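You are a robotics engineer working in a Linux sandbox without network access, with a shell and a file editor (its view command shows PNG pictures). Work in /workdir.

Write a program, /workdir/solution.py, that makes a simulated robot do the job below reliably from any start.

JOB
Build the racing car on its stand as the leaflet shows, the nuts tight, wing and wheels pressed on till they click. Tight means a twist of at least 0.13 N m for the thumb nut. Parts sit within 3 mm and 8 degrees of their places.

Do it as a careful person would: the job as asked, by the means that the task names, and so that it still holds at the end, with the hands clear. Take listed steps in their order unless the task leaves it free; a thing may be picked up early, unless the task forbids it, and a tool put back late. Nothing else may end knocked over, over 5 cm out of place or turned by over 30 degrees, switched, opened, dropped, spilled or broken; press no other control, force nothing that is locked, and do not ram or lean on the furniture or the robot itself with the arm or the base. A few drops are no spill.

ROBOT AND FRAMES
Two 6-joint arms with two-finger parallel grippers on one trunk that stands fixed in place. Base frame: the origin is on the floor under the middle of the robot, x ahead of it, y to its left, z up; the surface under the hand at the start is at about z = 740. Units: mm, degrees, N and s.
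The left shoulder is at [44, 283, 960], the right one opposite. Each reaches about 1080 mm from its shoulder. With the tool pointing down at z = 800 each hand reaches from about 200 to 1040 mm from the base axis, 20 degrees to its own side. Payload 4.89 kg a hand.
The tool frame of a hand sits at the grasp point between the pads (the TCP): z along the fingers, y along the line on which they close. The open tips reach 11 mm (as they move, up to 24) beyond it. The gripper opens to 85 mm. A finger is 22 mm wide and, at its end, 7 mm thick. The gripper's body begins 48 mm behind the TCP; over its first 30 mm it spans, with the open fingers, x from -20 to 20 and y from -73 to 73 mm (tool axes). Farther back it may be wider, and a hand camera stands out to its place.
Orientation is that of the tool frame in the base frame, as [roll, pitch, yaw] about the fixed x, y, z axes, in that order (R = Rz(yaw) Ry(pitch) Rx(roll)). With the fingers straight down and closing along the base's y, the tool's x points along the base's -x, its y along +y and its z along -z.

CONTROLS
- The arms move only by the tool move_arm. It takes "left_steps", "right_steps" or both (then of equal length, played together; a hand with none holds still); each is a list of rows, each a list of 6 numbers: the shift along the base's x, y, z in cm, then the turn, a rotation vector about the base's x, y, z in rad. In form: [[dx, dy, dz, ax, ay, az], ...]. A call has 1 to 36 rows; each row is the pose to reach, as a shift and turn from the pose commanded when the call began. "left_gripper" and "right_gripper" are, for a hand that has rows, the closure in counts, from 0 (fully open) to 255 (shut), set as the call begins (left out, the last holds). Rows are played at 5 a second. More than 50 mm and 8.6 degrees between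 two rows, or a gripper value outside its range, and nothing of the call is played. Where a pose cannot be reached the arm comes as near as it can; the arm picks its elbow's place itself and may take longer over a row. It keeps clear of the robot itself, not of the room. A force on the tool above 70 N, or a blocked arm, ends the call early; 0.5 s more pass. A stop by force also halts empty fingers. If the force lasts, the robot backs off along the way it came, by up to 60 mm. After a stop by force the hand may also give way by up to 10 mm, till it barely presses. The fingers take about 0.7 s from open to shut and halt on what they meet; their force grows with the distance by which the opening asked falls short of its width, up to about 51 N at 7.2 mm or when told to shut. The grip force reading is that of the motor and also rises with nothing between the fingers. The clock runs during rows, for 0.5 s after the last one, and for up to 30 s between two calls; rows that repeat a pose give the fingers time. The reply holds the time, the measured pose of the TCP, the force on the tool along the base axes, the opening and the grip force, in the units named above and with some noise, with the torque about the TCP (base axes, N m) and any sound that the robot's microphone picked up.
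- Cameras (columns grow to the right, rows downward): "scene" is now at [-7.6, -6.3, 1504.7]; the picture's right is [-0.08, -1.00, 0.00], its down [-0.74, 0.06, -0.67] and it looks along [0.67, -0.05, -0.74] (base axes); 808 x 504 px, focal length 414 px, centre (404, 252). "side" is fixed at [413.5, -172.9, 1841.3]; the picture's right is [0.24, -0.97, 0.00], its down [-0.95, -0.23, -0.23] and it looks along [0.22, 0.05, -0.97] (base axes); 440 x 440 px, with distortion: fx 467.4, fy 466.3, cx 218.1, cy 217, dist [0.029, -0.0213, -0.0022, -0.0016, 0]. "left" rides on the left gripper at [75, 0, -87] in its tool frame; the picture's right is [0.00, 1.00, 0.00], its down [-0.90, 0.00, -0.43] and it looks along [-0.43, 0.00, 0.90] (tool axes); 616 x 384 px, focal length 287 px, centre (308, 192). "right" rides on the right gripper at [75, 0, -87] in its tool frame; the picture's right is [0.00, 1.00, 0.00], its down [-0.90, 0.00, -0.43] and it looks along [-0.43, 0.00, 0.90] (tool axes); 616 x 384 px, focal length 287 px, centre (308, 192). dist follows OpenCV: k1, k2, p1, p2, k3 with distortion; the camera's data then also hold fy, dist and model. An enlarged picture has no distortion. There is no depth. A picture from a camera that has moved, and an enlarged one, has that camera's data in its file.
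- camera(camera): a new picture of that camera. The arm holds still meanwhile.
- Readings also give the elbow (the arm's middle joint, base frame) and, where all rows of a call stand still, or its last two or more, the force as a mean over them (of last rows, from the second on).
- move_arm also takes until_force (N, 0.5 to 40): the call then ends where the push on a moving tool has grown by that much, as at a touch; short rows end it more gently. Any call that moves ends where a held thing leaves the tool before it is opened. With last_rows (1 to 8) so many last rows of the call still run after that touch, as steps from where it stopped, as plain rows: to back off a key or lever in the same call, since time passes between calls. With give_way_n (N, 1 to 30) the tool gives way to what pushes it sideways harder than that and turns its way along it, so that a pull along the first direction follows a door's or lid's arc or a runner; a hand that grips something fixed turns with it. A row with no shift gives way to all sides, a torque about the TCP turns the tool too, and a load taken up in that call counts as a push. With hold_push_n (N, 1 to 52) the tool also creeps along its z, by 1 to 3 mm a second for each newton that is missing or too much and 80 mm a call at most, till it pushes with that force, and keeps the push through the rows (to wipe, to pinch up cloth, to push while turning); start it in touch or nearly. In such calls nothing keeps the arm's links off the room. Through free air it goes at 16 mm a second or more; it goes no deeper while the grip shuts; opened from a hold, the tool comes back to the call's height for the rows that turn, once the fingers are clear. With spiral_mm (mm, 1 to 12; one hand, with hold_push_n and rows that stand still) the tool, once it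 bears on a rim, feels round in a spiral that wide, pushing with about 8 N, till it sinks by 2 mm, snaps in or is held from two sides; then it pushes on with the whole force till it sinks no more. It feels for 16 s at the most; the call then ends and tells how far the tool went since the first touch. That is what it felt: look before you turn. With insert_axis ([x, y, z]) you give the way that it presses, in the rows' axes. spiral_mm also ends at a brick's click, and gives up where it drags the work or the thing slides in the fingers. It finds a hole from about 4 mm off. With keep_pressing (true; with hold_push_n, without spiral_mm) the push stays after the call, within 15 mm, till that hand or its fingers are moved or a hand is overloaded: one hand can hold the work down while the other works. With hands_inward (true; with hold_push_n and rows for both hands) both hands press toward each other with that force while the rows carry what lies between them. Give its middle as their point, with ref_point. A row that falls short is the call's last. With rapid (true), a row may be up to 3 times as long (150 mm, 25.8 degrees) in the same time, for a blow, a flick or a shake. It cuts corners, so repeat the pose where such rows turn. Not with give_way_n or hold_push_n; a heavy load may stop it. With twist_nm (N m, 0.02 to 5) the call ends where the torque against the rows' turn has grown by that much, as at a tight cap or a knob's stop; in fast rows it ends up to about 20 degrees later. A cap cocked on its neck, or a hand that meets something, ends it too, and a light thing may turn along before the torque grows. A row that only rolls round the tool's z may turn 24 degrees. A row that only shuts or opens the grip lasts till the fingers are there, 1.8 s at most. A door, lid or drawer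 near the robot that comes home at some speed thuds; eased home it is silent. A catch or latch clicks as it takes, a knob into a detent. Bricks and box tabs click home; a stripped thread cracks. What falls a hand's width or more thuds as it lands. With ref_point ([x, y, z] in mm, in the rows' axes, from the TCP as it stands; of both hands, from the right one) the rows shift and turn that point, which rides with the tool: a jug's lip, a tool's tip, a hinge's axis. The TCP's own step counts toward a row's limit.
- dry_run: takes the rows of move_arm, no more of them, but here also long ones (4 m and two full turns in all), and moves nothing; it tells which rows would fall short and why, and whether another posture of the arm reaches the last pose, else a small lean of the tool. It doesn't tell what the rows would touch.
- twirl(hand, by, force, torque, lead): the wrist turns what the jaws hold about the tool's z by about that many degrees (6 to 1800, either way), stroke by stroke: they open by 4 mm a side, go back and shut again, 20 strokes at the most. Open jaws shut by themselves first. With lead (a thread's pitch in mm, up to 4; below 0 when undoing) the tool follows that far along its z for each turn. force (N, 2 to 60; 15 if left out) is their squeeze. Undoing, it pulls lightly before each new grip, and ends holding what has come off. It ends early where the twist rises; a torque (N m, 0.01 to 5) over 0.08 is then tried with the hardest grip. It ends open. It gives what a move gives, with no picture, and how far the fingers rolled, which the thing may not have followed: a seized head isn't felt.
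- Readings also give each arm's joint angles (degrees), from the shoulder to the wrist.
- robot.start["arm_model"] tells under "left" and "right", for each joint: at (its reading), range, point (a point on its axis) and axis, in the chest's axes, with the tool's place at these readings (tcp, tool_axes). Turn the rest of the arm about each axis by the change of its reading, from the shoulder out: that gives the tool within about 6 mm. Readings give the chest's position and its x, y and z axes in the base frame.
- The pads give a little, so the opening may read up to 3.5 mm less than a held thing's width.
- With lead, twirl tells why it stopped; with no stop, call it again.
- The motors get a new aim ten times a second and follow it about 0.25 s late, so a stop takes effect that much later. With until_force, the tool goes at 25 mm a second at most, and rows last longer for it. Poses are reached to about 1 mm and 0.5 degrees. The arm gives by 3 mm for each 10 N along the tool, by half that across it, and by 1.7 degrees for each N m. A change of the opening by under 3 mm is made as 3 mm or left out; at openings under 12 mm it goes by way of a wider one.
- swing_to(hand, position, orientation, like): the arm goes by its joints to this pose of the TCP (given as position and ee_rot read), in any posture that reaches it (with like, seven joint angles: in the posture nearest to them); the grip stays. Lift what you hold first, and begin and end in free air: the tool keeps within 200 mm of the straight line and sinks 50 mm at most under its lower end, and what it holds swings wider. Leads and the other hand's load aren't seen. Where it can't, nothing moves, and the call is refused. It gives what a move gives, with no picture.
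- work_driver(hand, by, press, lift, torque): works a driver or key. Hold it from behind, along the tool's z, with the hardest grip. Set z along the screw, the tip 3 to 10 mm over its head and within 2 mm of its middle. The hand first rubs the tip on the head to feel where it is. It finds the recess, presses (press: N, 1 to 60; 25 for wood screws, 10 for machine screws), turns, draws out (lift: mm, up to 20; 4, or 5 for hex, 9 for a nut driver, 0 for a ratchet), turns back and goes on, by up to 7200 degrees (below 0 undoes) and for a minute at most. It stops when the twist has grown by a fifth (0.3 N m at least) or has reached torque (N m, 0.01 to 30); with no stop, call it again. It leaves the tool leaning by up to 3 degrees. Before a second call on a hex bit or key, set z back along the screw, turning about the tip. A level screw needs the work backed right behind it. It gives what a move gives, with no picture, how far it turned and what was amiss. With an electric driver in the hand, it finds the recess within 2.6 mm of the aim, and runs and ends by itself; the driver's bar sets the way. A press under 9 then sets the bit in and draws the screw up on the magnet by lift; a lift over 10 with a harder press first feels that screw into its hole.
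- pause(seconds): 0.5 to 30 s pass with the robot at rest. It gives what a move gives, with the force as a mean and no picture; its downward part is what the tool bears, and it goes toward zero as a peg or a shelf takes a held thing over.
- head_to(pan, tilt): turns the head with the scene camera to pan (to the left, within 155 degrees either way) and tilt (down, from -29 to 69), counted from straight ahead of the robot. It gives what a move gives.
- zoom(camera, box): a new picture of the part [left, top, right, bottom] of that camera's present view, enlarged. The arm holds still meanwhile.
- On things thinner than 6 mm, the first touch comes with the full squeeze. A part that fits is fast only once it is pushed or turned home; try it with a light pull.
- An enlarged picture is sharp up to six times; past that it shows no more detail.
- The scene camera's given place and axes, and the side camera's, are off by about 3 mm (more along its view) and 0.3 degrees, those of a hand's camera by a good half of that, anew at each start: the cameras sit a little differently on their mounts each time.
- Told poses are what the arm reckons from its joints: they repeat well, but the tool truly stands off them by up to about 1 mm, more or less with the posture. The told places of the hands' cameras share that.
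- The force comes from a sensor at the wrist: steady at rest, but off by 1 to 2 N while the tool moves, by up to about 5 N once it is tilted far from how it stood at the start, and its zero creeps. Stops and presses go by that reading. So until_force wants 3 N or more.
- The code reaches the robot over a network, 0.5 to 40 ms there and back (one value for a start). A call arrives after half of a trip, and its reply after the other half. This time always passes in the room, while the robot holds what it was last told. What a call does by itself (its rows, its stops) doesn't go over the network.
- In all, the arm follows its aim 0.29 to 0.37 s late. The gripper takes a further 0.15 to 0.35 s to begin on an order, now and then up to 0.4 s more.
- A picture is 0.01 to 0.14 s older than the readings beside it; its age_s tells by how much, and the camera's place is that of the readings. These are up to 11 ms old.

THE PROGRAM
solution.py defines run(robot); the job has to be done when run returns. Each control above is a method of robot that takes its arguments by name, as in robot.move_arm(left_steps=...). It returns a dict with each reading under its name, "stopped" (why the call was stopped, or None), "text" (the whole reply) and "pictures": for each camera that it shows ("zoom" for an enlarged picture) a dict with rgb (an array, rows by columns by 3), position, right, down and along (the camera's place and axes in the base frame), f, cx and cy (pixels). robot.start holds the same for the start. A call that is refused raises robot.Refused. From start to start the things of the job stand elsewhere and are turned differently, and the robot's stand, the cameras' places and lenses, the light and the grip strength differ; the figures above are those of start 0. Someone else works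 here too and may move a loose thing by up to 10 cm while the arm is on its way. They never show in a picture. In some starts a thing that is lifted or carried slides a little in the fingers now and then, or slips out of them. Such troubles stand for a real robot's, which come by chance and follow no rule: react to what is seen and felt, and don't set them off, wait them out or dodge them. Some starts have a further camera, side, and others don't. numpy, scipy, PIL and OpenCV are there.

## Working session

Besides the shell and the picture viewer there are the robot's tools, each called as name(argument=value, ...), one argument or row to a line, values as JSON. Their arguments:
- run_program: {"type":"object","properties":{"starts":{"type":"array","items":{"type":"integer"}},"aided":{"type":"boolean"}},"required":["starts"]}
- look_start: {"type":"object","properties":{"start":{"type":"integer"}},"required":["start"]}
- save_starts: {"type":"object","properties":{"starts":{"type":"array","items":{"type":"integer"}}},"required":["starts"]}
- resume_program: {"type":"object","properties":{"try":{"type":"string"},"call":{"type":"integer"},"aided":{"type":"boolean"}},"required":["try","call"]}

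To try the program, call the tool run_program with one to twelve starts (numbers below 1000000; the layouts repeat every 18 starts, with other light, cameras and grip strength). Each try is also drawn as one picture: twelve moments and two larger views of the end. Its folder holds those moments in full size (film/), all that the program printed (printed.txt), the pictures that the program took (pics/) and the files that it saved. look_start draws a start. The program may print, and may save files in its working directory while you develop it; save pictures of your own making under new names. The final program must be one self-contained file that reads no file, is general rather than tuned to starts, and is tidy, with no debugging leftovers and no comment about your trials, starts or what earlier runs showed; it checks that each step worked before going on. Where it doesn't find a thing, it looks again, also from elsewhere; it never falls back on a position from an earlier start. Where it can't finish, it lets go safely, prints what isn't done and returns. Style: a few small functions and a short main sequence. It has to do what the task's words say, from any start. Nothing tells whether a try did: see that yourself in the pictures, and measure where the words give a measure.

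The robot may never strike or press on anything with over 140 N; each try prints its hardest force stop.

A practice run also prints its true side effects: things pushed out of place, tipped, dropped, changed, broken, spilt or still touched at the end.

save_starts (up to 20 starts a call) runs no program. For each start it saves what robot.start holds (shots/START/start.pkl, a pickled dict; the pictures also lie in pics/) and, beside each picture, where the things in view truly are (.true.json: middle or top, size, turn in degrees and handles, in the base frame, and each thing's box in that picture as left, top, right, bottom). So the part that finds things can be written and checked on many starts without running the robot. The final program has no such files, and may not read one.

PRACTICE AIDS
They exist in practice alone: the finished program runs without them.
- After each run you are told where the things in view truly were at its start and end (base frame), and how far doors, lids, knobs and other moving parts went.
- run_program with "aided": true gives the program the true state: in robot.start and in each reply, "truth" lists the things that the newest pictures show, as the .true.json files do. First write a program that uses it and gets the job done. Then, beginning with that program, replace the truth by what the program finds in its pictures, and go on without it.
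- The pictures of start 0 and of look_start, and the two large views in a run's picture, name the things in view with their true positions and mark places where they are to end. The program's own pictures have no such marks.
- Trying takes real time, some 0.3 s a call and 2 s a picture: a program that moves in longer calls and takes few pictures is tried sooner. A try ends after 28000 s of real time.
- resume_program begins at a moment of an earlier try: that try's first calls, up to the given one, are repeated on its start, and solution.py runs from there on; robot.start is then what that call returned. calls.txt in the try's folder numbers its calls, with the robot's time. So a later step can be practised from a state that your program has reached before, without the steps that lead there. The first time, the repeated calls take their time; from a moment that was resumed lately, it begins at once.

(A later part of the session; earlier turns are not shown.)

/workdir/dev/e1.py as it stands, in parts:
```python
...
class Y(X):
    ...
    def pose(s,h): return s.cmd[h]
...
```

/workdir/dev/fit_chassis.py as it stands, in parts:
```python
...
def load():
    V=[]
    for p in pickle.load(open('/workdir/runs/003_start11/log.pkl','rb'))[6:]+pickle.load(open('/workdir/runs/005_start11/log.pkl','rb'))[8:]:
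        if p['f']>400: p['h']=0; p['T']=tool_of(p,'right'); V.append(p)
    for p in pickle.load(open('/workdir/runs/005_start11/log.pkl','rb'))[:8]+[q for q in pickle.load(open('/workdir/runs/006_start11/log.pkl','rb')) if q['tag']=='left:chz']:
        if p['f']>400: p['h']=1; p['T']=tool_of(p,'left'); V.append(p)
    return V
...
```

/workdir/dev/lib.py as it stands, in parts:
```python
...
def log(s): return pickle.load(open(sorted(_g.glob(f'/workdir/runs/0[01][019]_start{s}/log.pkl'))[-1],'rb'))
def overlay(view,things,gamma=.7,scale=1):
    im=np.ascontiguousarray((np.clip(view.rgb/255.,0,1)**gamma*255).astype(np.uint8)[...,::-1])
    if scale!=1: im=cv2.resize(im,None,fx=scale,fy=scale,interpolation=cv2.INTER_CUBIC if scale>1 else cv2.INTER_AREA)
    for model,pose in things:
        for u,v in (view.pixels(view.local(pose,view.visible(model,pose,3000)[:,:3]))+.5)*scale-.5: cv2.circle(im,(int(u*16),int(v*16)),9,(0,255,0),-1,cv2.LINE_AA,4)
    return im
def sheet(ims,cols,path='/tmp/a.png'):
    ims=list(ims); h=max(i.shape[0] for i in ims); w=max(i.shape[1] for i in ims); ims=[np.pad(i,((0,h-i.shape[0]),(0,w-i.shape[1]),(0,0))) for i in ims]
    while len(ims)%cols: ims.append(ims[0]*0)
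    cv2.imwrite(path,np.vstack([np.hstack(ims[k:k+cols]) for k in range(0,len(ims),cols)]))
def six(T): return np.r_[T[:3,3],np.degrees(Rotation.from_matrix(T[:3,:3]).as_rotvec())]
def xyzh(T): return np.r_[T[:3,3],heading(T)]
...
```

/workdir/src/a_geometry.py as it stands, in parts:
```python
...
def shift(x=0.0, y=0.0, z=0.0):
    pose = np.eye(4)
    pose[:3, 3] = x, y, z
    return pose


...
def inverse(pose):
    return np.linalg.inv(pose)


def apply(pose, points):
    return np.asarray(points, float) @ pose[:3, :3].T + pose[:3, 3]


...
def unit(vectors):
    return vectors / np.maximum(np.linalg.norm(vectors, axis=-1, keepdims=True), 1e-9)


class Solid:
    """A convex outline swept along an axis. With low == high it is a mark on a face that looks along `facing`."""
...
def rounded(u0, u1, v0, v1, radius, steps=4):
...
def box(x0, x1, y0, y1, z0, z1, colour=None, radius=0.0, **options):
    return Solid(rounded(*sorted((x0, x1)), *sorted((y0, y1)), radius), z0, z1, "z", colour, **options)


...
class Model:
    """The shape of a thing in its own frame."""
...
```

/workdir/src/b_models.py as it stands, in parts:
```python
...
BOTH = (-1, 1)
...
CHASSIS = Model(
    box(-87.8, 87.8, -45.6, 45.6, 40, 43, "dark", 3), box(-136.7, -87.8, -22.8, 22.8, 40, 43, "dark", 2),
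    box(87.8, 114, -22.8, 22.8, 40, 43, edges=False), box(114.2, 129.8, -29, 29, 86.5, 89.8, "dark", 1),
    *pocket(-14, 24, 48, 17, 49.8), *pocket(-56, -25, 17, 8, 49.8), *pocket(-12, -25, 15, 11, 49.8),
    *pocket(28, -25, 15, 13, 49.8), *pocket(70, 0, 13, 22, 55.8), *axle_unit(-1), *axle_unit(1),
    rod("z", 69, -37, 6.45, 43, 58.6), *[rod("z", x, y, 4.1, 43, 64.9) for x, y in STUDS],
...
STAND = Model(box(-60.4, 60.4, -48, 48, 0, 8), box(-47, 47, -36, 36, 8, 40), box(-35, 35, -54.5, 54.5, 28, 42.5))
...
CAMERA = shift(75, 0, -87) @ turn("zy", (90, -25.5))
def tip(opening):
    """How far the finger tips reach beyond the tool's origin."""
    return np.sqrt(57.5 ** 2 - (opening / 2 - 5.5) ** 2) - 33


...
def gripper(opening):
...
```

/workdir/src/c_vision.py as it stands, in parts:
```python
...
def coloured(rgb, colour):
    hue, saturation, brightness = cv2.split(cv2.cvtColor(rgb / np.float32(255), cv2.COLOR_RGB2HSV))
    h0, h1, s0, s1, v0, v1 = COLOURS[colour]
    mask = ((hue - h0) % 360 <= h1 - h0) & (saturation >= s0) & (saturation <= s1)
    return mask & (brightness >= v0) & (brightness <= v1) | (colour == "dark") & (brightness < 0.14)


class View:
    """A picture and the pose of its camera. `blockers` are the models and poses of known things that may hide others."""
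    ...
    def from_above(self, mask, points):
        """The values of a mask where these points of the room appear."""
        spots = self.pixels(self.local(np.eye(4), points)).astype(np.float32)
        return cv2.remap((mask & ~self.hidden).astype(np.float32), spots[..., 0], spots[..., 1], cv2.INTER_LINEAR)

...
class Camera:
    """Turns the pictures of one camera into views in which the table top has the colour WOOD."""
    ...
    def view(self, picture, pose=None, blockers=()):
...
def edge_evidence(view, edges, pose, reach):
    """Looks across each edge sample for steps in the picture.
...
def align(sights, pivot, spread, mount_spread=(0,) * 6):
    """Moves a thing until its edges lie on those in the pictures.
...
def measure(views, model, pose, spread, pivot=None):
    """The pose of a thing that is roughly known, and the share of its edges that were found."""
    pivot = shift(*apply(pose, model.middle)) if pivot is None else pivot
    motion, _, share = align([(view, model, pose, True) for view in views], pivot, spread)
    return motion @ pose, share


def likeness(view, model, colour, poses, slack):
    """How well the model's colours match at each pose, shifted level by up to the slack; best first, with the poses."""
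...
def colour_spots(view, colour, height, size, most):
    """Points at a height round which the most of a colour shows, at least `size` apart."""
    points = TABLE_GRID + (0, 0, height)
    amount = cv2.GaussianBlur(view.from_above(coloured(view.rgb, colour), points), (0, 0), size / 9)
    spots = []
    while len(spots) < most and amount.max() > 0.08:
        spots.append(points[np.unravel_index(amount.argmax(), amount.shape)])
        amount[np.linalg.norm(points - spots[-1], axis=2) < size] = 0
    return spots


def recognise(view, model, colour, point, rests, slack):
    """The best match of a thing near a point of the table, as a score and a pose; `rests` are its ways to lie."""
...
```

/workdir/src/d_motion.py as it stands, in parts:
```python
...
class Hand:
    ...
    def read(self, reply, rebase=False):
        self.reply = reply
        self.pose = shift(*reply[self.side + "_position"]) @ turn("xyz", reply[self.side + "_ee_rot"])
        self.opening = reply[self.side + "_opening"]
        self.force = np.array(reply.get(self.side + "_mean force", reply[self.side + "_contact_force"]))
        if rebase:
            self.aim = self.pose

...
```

View /tmp/a.png

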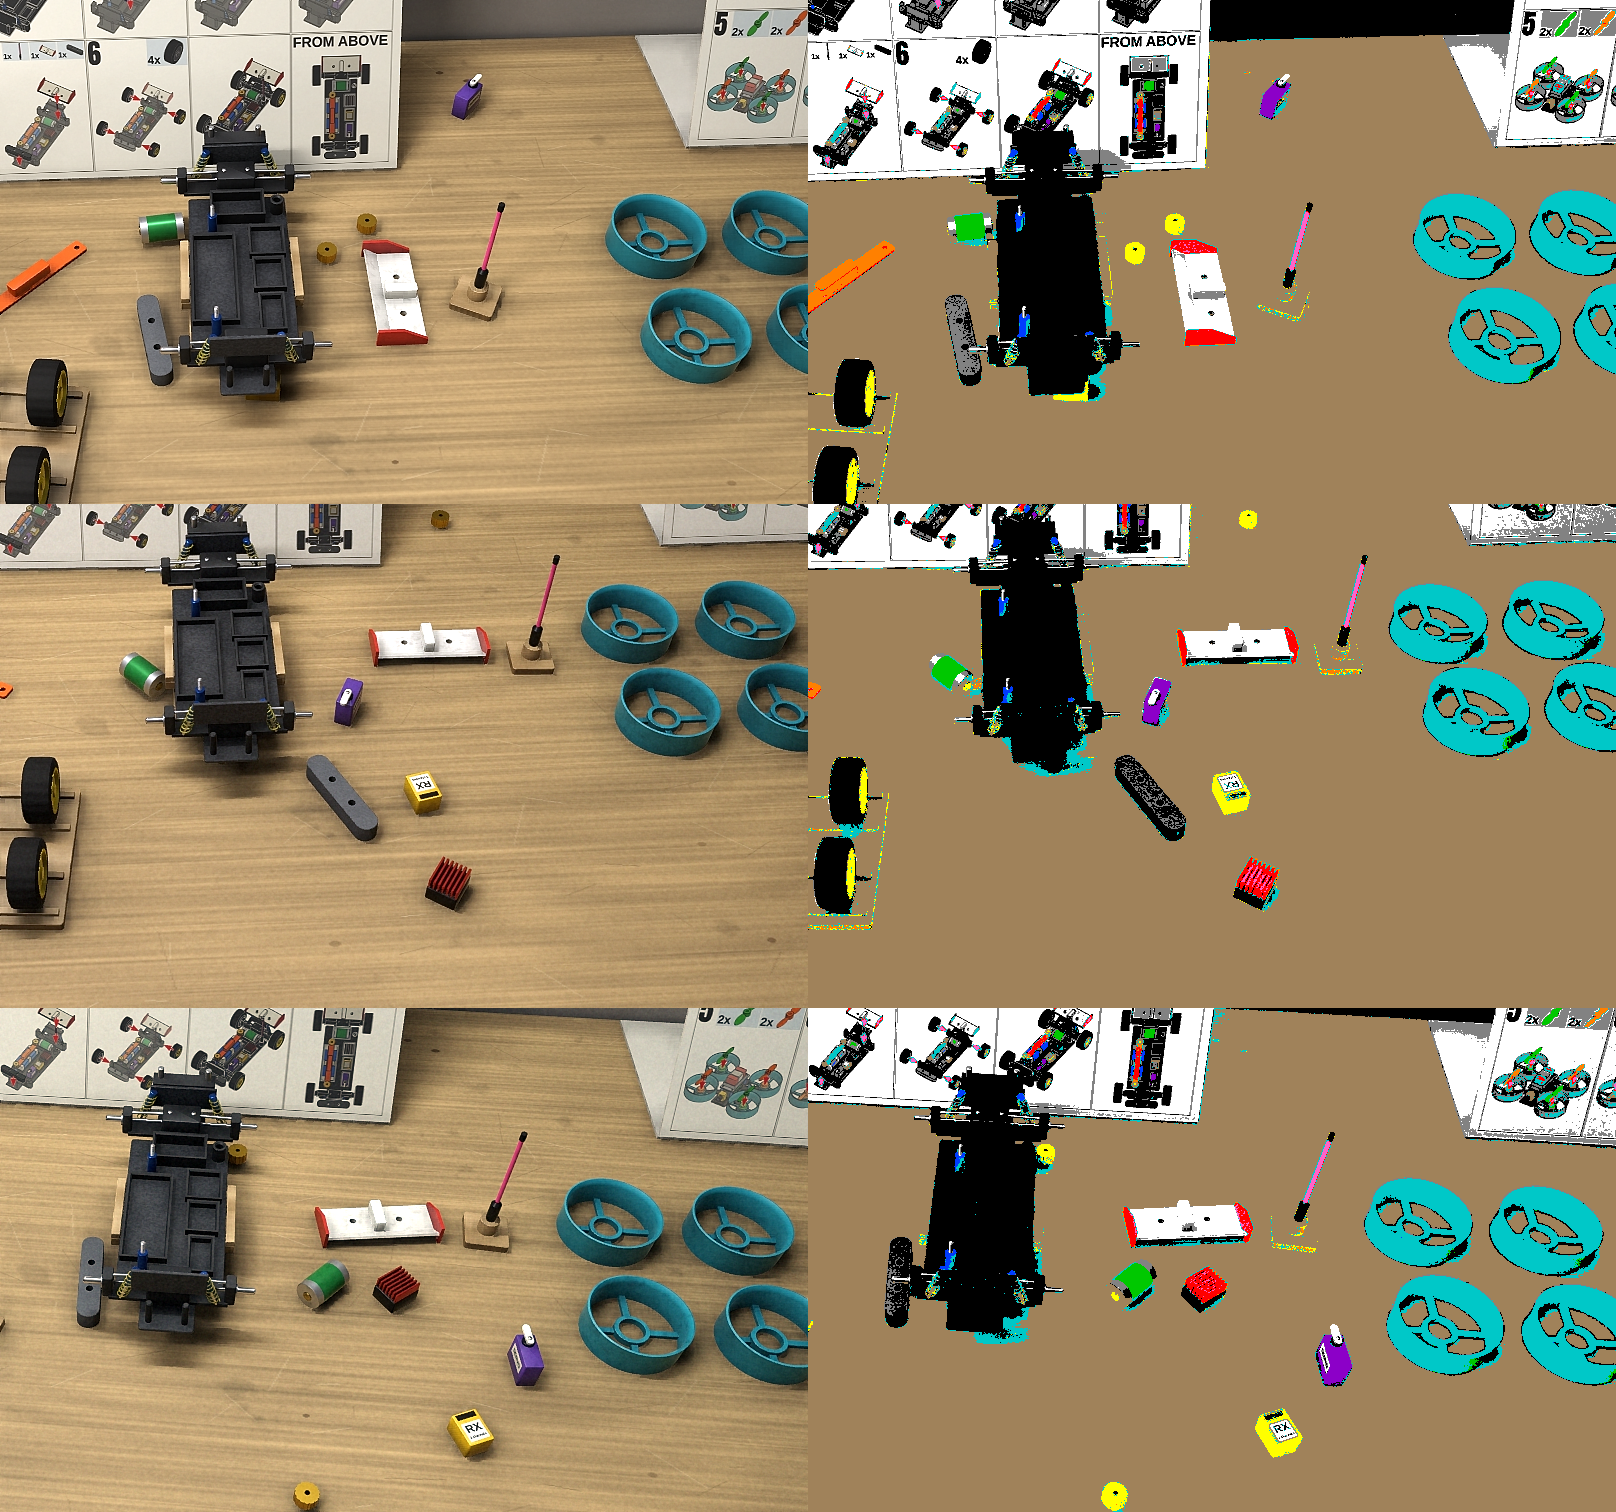

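```bash
cd /workdir && python3 - <<'EOF'
s=open('src/c_vision.py').read()
s=s.replace('''    amount = cv2.GaussianBlur(view.from_above(coloured(view.rgb, colour), points), (0, 0), size / 9)
    spots = []
    while len(spots) < most and amount.max() > 0.08:''','''    mask = view.from_above(coloured(view.rgb, colour), points)
    amount = cv2.GaussianBlur(mask, (0, 0), size / 9) - cv2.blur(mask, (size, size))
    spots = []
    while len(spots) < most and amount.max() > 0.06:''')
s=s.replace("round which the most of a colour shows, at least","where a colour stands out most from its surroundings, at least")
open('src/c_vision.py','w').write(s)
EOF
cd dev && cat > t_chassis.py <<'EOF'
from lib import *
out={}; ims=[]
for s in map(int,sys.argv[1:]) if sys.argv[1:] else range(18):
    L=log(s); t=time.time(); cam=Camera(); v=cam.view(L[0])
    R=[recognise(v,CHASSIS,'dark',np.r_[p[:2],740],[(np.eye(4),360)],50) for p in colour_spots(v,'dark',790,90,4)]
    R.sort(key=lambda r:-r[0]); print(s,[round(float(r[0]),2) for r in R[:4]],xyzh(R[0][1]),round(time.time()-t,1),end=' ')
    for side in('left','right'):
        cam=Camera(); P=[p for p in L if p['side']==side and p['tag']=='cal']
        V=[cam.view(p,p['tool']@CAMERA,[(gripper(round(p['opening'])),p['tool'])]) for p in P]
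        sc,C=recognise(V[0],CHASSIS,'dark',np.r_[R[0][1][:2,3],740],[(np.eye(4),360)],50)
        C,sh=measure(V[:1],CHASSIS,C,(3,3,3,1,1,1))
        m,c,sh2=align([(v,CHASSIS,C,True) for v in V],C,(3,3,3,.5,.5,1),(2,2,2,.3,.3,.3))
        print(round(float(sc),2),round(sh,2),round(sh2,2),xyzh(m@C),six(c),end=' '); out[s,side]=(m@C,c)
    print(round(time.time()-t,1))
pickle.dump(out,open('/workdir/dev/cal.pkl','wb'))
EOF
python3 t_chassis.py
```

```text
0 [0.54, 0.34, 0.3, 0.29] [733.48 -83.31 740.     0.27] 1.1 0.65 0.6 0.63 [717.08 -89.99 740.11   0.1 ] [-0.58 -0.23  1.12  0.1   0.29 -0.07] 0.67 0.63 0.67 [717.33 -89.86 739.77   0.08] [ 0.25  0.22  1.39 -0.03 -0.04 -0.1 ] 2.3
1 [0.63, 0.63, 0.4, 0.0] [615.86  13.92 740.    -0.03] 1.0 0.62 0.53 0.55 [616.98  10.18 739.54   0.05] [-1.53  2.12 -1.22  0.1   0.01 -0.06] 0.68 0.64 0.67 [617.13  10.1  740.55  -0.08] [ 0.17 -0.41 -0.55  0.05  0.09  0.01] 2.2
2 [0.68, 0.66, 0.42, 0.38] [611.39 -36.71 740.     0.03] 0.9 0.68 0.58 0.6 [617.05 -39.71 740.18   0.21] [ 2.48  1.05 -0.44  0.09 -0.18 -0.17] 0.53 0.55 0.58 [616.54 -39.66 740.46  -0.1 ] [ 1.4   0.72  0.82 -0.03 -0.09  0.06] 2.2
3 [0.64, 0.4, 0.39, 0.37] [625.13 -31.15 740.     0.34] 1.1 0.67 0.6 0.62 [617.6  -39.36 740.91   0.49] [ 1.12  0.87 -1.88  0.22  0.17 -0.34] 0.55 0.48 0.49 [617.56 -39.21 740.9   -0.31] [ 0.69  0.55  0.12  0.12 -0.18  0.18] 2.2
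4 [0.53, 0.39, 0.32, 0.31] [764.61  52.24 740.     3.16] 1.0 0.62 0.51 0.54 [766.75  59.93 739.69   0.03] [-2.72 -0.7  -0.03 -0.1  -0.13 -0.15] 0.62 0.56 0.58 [766.69  59.9  739.86  -0.1 ] [-0.55 -0.06 -0.33  0.1   0.11  0.  ] 2.2
5 [0.65, 0.65, 0.31, 0.0] [667.88  13.07 740.    -0.26] 1.0 0.6 0.49 0.48 [667.19   9.96 740.44   0.12] [ 1.56  1.21  1.07  0.15  0.31 -0.21] 0.63 0.58 0.57 [666.78  10.12 739.58   0.06] [ 0.78  0.24  0.99  0.38  0.19 -0.15] 2.2
6 [0.68, 0.34, 0.33, 0.29] [763.23 -43.34 740.    -0.24] 1.0 0.66 0.63 0.67 [767.76 -39.33 740.07   0.22] [-0.22  0.23  1.39  0.01  0.09 -0.28] 0.59 0.56 0.57 [766.55 -39.81 740.39   0.06] [-1.22 -0.04  1.03  0.2   0.25  0.1 ] 2.2
7 [0.64, 0.63, 0.34, 0.26] [669.09 -92.17 740.     0.05] 1.4 0.62 0.5 0.53 [666.88 -89.59 739.51   0.04] [ 0.37  0.35 -0.7   0.05  0.03 -0.18] 0.62 0.62 0.67 [666.7  -88.85 739.92   0.1 ] [-0.02  1.9  -0.77  0.03 -0.02  0.18] 2.9
8 [0.61, 0.6, 0.4, 0.36] [609.07 112.79 740.     0.27] 0.9 0.7 0.66 0.68 [616.6  110.51 739.55   0.11] [ 0.13  0.4  -0.07  0.17 -0.12 -0.21] 0.62 0.59 0.62 [616.85 110.84 739.81   0.33] [ 0.81 -0.29 -1.66  0.02  0.23 -0.19] 2.3
9 [0.6, 0.55, 0.3, 0.29] [708.81   8.33 740.    -0.39] 1.0 0.62 0.57 0.61 [717.59  10.16 739.74   0.  ] [-0.04  1.66  3.45 -0.06  0.13 -0.2 ] 0.63 0.6 0.62 [717.82   9.49 739.53  -0.14] [ 0.97 -0.05  1.81  0.23  0.05  0.05] 2.1
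10 [0.61, 0.61, 0.32, 0.22] [663.21 -38.91 740.    -0.38] 0.9 0.61 0.49 0.52 [666.65 -39.86 740.62   0.08] [ 1.71  1.17  1.73 -0.03 -0.05 -0.12] 0.62 0.52 0.53 [666.97 -40.15 739.5    0.36] [ 1.84 -1.4   0.23  0.21  0.11 -0.4 ] 2.2
11 [0.65, 0.56, 0.31, 0.3] [712.28 -88.09 740.     0.09] 0.9 0.63 0.61 0.63 [716.99 -90.2  740.4    0.29] [-0.01  1.29 -3.38  0.14  0.11 -0.07] 0.65 0.64 0.67 [717.08 -90.02 740.44  -0.11] [-0.2   2.37  2.42 -0.04  0.03  0.25] 2.0
12 [0.42, 0.33, 0.32, 0.26] [1207.26  611.03  740.   -152.25] 1.1 0.0 0.0 0.12 [1174.45  588.37  738.97 -129.98] [ 0.1   0.38 -0.26 -0.09  0.07  0.06] 0.0 0.0 0.1 [1193.35  608.25  740.23 -129.9 ] [ 0.32 -0.03  0.13  0.03  0.1  -0.02] 1.6
13 [0.66, 0.65, 0.34, 0.27] [665.08  64.18 740.     0.01] 1.2 0.66 0.59 0.6 [667.07  60.16 740.11   0.37] [-1.99  0.45  0.33  0.19  0.04 -0.08] 0.59 0.59 0.61 [667.02  60.37 739.87   0.15] [ 0.21 -2.12  3.7   0.03 -0.19  0.  ] 2.3
14 [0.58, 0.38, 0.28, 0.26] [731.13 -43.49 740.     0.18] 0.9 0.65 0.6 0.63 [717.12 -39.92 740.33   0.02] [-0.94 -1.26  0.23  0.06  0.13 -0.15] 0.59 0.54 0.55 [716.78 -40.   740.39  -0.25] [ 1.42  1.09 -1.07  0.04 -0.04  0.09] 1.8
15 [0.6, 0.59, 0.33, 0.32] [614.03 -47.21 740.    -0.04] 0.8 0.61 0.63 0.67 [617.03 -39.44 739.6    0.07] [ 0.92 -0.11 -5.01  0.04  0.01 -0.14] 0.57 0.5 0.52 [616.45 -40.04 739.93   0.14] [-1.04  1.46  0.9  -0.17 -0.06 -0.16] 1.9
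16 [0.68, 0.67, 0.36, 0.34] [614.18  53.84 740.     0.23] 0.9 0.6 0.62 0.65 [616.95  60.67 740.15  -0.03] [-0.54 -0.85  2.18  0.12  0.04 -0.18] 0.61 0.55 0.59 [616.94  59.98 740.4    0.08] [-0.37  0.65 -0.97  0.07  0.14  0.02] 2.1
17 [0.61, 0.6, 0.4, 0.39] [667.08 -84.74 740.     0.19] 1.1 0.63 0.57 0.61 [667.05 -90.28 739.96  -0.04] [-0.41  0.47  1.76  0.01  0.04 -0.14] 0.59 0.56 0.59 [667.34 -89.87 740.24  -0.09] [ 1.44  0.44 -2.51  0.    0.02  0.06] 2.2
```

```bash
cd /workdir/dev && python3 - <<'EOF'
from lib import *
cal=pickle.load(open('cal.pkl','rb'))
def pads(w):
    e=tip(w); return Model(*[box(-11,11,s*(w/2+1.25),s*(w/2+7.5),e-37.5,e) for s in BOTH],spacing=1.0)
ims=[]
for s,side in((0,'left'),(6,'right')):
    L=log(s); cam=Camera(); cam.view([p for p in L if p['side']==side][0])
    for p in [p for p in L if p['side']==side and p['tag']=='fing'][3:]:
        v=cam.view(p,p['tool']@CAMERA@cal[s,side][1]); print(p['opening'],p['f'],v.size); ims.append(overlay(v,[(pads(p['opening']),p['tool'])],.55))
sheet(ims,3)
EOF
```

```text
85.1 525.5 [616 384]
40.0 525.5 [616 384]
12.1 525.5 [616 384]
84.7 525.5 [616 384]
40.3 525.5 [616 384]
11.8 525.5 [616 384]
```

View /tmp/a.png

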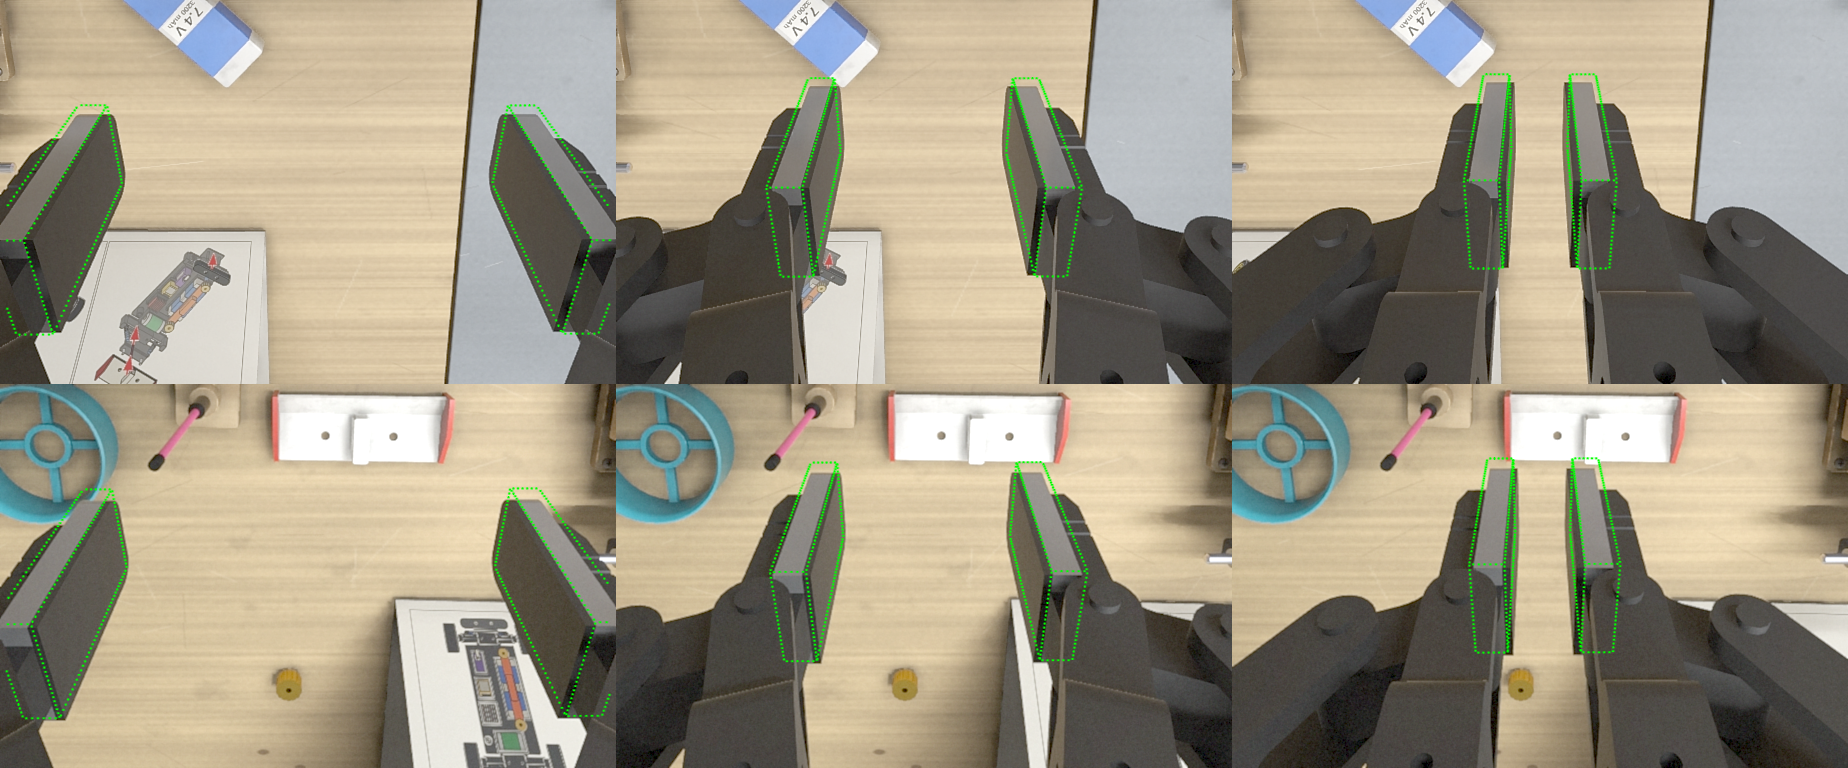

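```bash
cd /workdir/dev && sed -i "s/colour_spots(v,'dark',790,90,4)/colour_spots(v,'dark',790,90,10)/" t_chassis.py && python3 t_chassis.py >/dev/null && cat > t_fing.py <<'EOF'
from lib import *
cal=pickle.load(open('cal.pkl','rb'))
def wtrue(o): return 85.2*(1-round(255*(1-min((85,40,12),key=lambda w:abs(w-o))/85.2))/255)
D=dict(a=1.25,b=7.5,c=3.5,L=37.5,t=0.,far=11.)
def segs(w,s):
    e=tip(w); i=w/2; g=lambda k:D[k]
    return dict(a=([11,s*(i+g('a')),e-35],[11,s*(i+g('a')),e-6],[0,s,0]),b=([11,s*(i+g('b')),e-35],[11,s*(i+g('b')),e-6],[0,s,0]),
      c=([11,s*(i+2.2),e-g('c')],[11,s*(i+6.5),e-g('c')],[0,0,-1]),L=([11,s*(i+2.2),e-g('L')],[11,s*(i+6.5),e-g('L')],[0,0,-1]),
      t=([-5,s*(i+g('t')),e],[5,s*(i+g('t')),e],[0,s,0]),far=([-11,s*(i+g('far')-11),e-35],[-11,s*(i+g('far')-11),e-6],[0,s,0]))
R={}
for s in range(18):
  L=log(s)
  for side in('left','right'):
    cam=Camera(); cam.view([p for p in L if p['side']==side][0])
    for p in [p for p in L if p['side']==side and p['tag']=='fing'][3:]:
        v=cam.view(p,p['tool']@CAMERA@cal[s,side][1]); w=wtrue(p['opening']); R.setdefault(('w',round(w)),[]).append(p['opening']-w)
        for k in D:
            r=[]
            for sg in BOTH:
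                A,B,d=map(np.array,segs(w,sg)[k]); P=A+np.linspace(0,1,12)[:,None]*(B-A); E=np.c_[P,np.tile(unit(B-A),(12,1))]
                loc,di,gr,pl,wt=edge_evidence(v,E,p['tool'],1); J=di@((inverse(v.pose)@p['tool'])[:3,:3]@d)
                m=pl*gr[:,None]/J[:,None]; ww=wt*np.exp(-.5*(m/.7)**2); j=ww.argmax(1); ok=wt[np.arange(12),j]>.3
                r.append(np.median(m[np.arange(12),j][ok]) if ok.sum()>3 else np.nan)
            R.setdefault((k,round(w)),[]).append(np.mean(r))
for k in sorted(R): a=np.array(R[k]); print(k,round(np.nanmedian(a),2),round(np.nanstd(a),2),np.isfinite(a).sum())
EOF
python3 t_fing.py 2>/dev/null
```

```text
('L', 12) -0.01 0.48 36
('L', 40) -0.07 0.44 36
('L', 85) -0.08 0.34 36
('a', 12) 0.19 0.17 36
('a', 40) 0.21 0.23 36
('a', 85) 0.22 0.19 36
('b', 12) -0.93 0.16 36
('b', 40) -0.76 0.2 36
('b', 85) -0.87 0.21 36
('c', 12) 0.16 0.46 36
('c', 40) 0.14 0.4 36
('c', 85) -0.03 0.34 36
('far', 12) 0.01 0.15 36
('far', 40) 0.12 0.17 36
('far', 85) 0.12 0.16 36
('t', 12) 0.03 0.15 36
('t', 40) 0.03 0.17 36
('t', 85) 0.01 0.24 36
('w', 12) -0.13 0.33 36
('w', 40) -0.04 0.36 36
('w', 85) 0.18 0.24 36
```

```bash
cd /workdir && cat >> src/b_models.py <<'EOF'


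def pads(opening):
    """The edges of both finger tips that the hand's camera sees."""
    inner, end = opening / 2, tip(opening)
    face = [(end - 37.5, -11), (end - 37.5, 11), *rounded(end - 20, end, -11, 11, 3.6)]
    return Model(*[Solid(face, s * inner, s * (inner + 1.45), "y") for s in BOTH],
                 *[Solid(rounded(*sorted((s * (inner + 1.45), s * (inner + 6.65))), end - 37.45, end - 3.6, 0), 11, 11, "x")
                   for s in BOTH], spacing=0.7)
EOF
cd dev && cat > t_cal.py <<'EOF'
from lib import *
cal=pickle.load(open('cal.pkl','rb')); out={}; S=[]
for s in range(18):
  L=log(s)
  for side in('left','right'):
    cam=Camera(); P=[p for p in L if p['side']==side and p['tag']=='cal']; F=[p for p in L if p['side']==side and p['tag']=='fing']
    V=[cam.view(p,p['tool']@CAMERA,[(gripper(round(p['opening'])),p['tool'])]) for p in P]
    f=[(cam.view(p,p['tool']@CAMERA),pads(p['opening']),p['tool'],False) for p in F]
    C=cal[s,side][0]; T=np.array([round((C[0,3]-17)/50)*50+17,round((C[1,3]-10)/50)*50+10,740])
    _,c1,s1=align(f[3:],C,(0,)*6,(2,2,3,.2,.2,.2))
    _,c0,s0=align(f[:3],C,(0,)*6,(2,2,3,.2,.2,.2))
    V1=[View(v.rgb,v.focal,v.centre,v.pose@c1,v.blockers) for v in V]; f1=[(View(v.rgb,v.focal,v.centre,v.pose@c1),*r) for v,*r in f]
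    m,c2,s2=align([(v,CHASSIS,C,True) for v in V1[:3]]+f1[3:],C,(1,1,1,.3,.3,.5),(1,1,1,.3,.3,.3)); c2=c1@c2
    d=lambda a,b,z:apply(CAMERA@a@inverse(b)@inverse(CAMERA),(0,0,z))-(0,0,z)
    C1=measure(V1[1:2],CHASSIS,C,(1,1,1,.3,.3,.5))[0]
    S.append(np.r_[d(c1,c0,20),d(c1,c2,20),d(c1,c2,110),xyzh(m@C)-np.r_[T,0],xyzh(C1)-np.r_[T,0],six(c1),six(c2),s1,s0])
    out[s,side]=(m@C,c2)
S=np.array(S); k=0
for n,w in(('fing wood vs chassis bg @20',3),('fing vs joint @20',3),('@110',3),('joint chassis err',4),('fing-only chassis err',4),('mount fing',6),('mount joint',6),('share',2)):
    print(n,S[:,k:k+w].mean(0),S[:,k:k+w].std(0),np.abs(S[:,k:k+w]).max(0)); k+=w
pickle.dump(out,open('cal2.pkl','wb'))
EOF
python3 t_cal.py
```

```text
fing wood vs chassis bg @20 [-0.02 -0.   -0.04] [0.14 0.01 0.14] [0.33 0.02 0.34]
fing vs joint @20 [-0.06 -0.   -0.01] [0.07 0.01 0.01] [0.19 0.02 0.02]
@110 [-0.22 -0.   -0.01] [0.26 0.03 0.01] [0.73 0.11 0.02]
joint chassis err [ 0.03  0.21  0.28 -0.02] [0.34 0.35 0.33 0.05] [0.88 1.19 0.99 0.14]
fing-only chassis err [-0.02  0.45  0.34  0.02] [0.33 0.41 0.33 0.06] [0.78 1.62 1.01 0.17]
mount fing [ 0.23  0.29  0.06 -0.03  0.02 -0.01] [1.1  1.   1.86 0.19 0.09 0.11] [3.07 2.26 5.47 0.36 0.28 0.26]
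mount joint [ 0.23  0.47 -0.    0.08  0.02 -0.01] [1.11 1.01 1.85 0.12 0.1  0.11] [3.07 2.48 5.49 0.49 0.28 0.27]
share [0.7  0.73] [0.09 0.06] [0.83 0.8 ]
```

```bash
cd /workdir
cd dev && python3 - <<'EOF'
from lib import *
cal=pickle.load(open('cal2.pkl','rb'))
LF=Model(Solid([(0,180),(265,275),(265,277),(0,374)],-210,210,'y'),spacing=8)
ims=[]
for s in (1,6,16):
    L=log(s); C=cal[s,'left'][0]; v=Camera().view(L[0]); ims.append(overlay(v,[(LF,C)],.8)[:384,100:716])
for s,side,k in ((6,'left',4),(1,'right',4),(16,'left',3)):
    L=log(s); C,c=cal[s,side]; P=[p for p in L if p['side']==side and p['tag'] in('cal','over')]; cam=Camera(); cam.view(P[0]); p=P[k]; ims.append(overlay(cam.view(p,p['tool']@CAMERA@c),[(LF,C),(Model(*STAND.solids,spacing=3),C)],.6))
sheet(ims,3)
EOF
```

```text
(no output)
```

View /tmp/a.png

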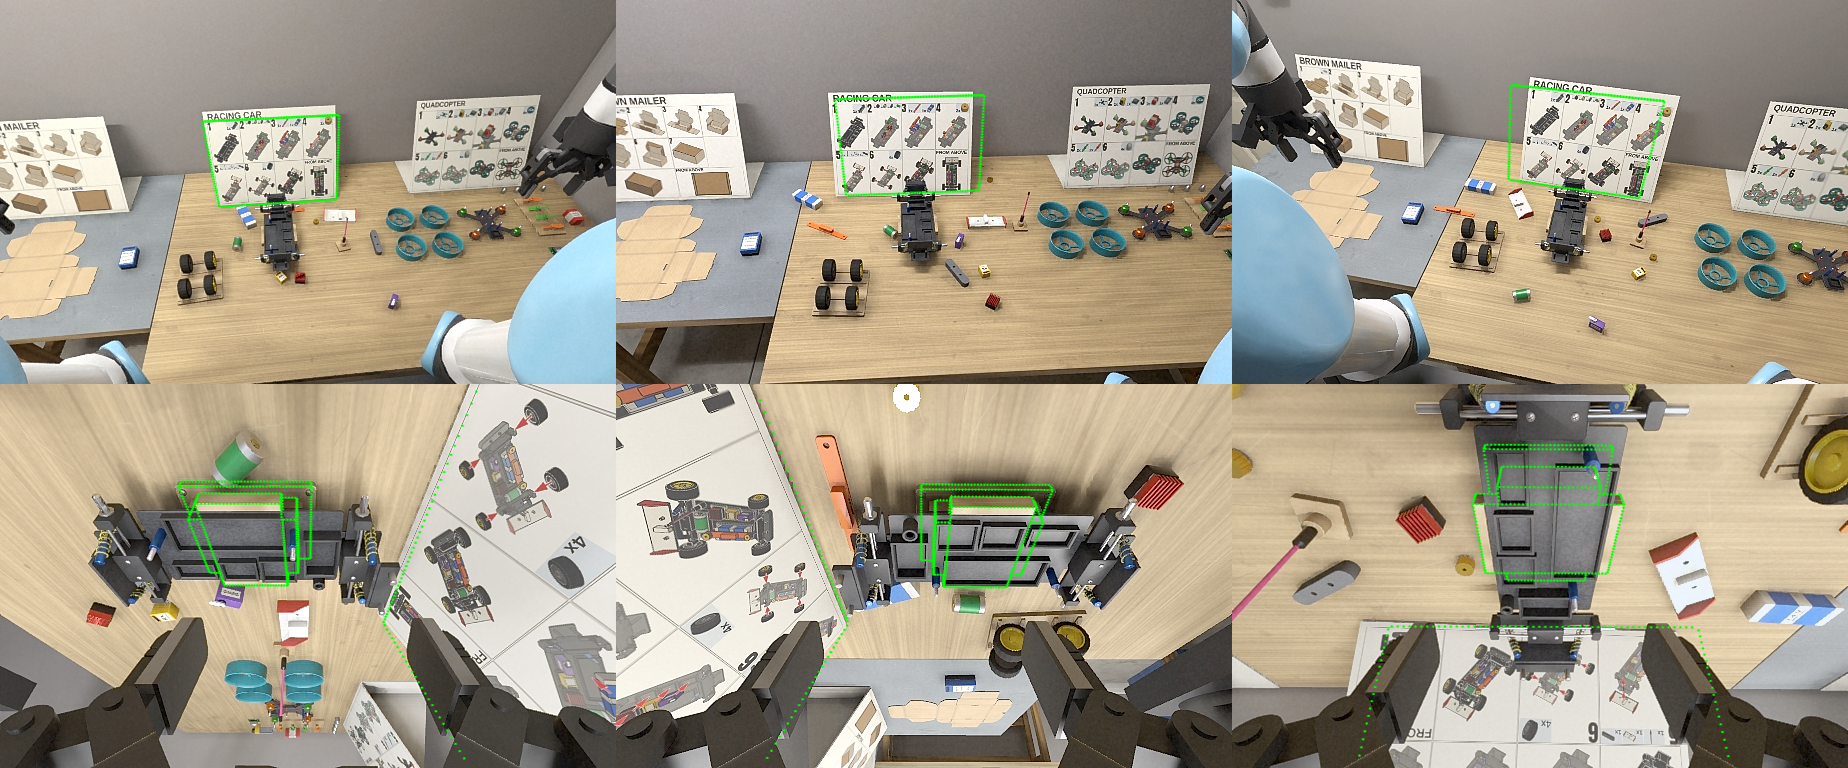

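```bash
cd /workdir/dev && python3 - <<'EOF'
from lib import *
cal=pickle.load(open('cal2.pkl','rb'))
Vs=[]
for s in range(18):
    L=log(s); C=cal[s,'left'][0]; v=Camera().view(L[0]); C=measure([v],CHASSIS,C,(5,5,0,0,0,.3))[0]; v.blockers=[(CHASSIS,C)]; Vs.append((v,C))
for xt in(290,300,310,320,330,340):
    LF=Model(Solid([(0,180),(265,xt),(265,xt+2),(0,183)],-210,210,'y','white'),spacing=8); R=[]
    for v,C in Vs:
        sc,P=likeness(v,LF,'white',[C],150)[0]; P=C@shift(y=(inverse(C)@P)[1,3]); P,sh=measure([v],LF,P,(2,10,0,0,0,.3)); R.append([sc,sh,*xyzh(inverse(C)@P)])
    R=np.array(R); print(xt,R.mean(0),R[:,3].round())
EOF
```

```text
290 [ 0.57  0.37  1.66 17.37  0.    0.04] [ -1.  -0.  40. 105.  -1.  -0.  33.  42.   0.  -1. 112.   0.  -3.  36.  11. -19. -32. -11.]
300 [ 0.58  0.47  3.43 17.16  0.    0.01] [ -0.   1.  40. 103.  -1.  -1.  31.  43.   0.  -1. 112.   1.  -2.  34.  12. -18. -34. -12.]
310 [ 0.58  0.57  2.35 17.13  0.   -0.04] [  0.   1.  36. 103.  -2.  -0.  33.  42.  -1.  -2. 110.   1.  -1.  37.  12. -16. -35. -10.]
320 [ 0.57  0.67  1.46 17.    0.   -0.02] [  0.   1.  38. 104.  -1.  -1.  35.  42.  -0.  -1. 111.   0.  -3.  35.  11. -19. -34. -13.]
330 [ 0.56  0.64 -0.45 16.64  0.   -0.04] [  0.   0.  35. 102.  -1.   0.  32.  43.  -1.  -1. 111.   0.  -2.  34.  11. -20. -33. -11.]
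340 [ 0.56  0.57 -5.02 14.27 -0.   -0.05] [  0.   0.  35. 102.  -1.  -0.  33.  43.  -0.  -1. 110.   0.  -3. -16.  11. -15. -33.  -9.]
```

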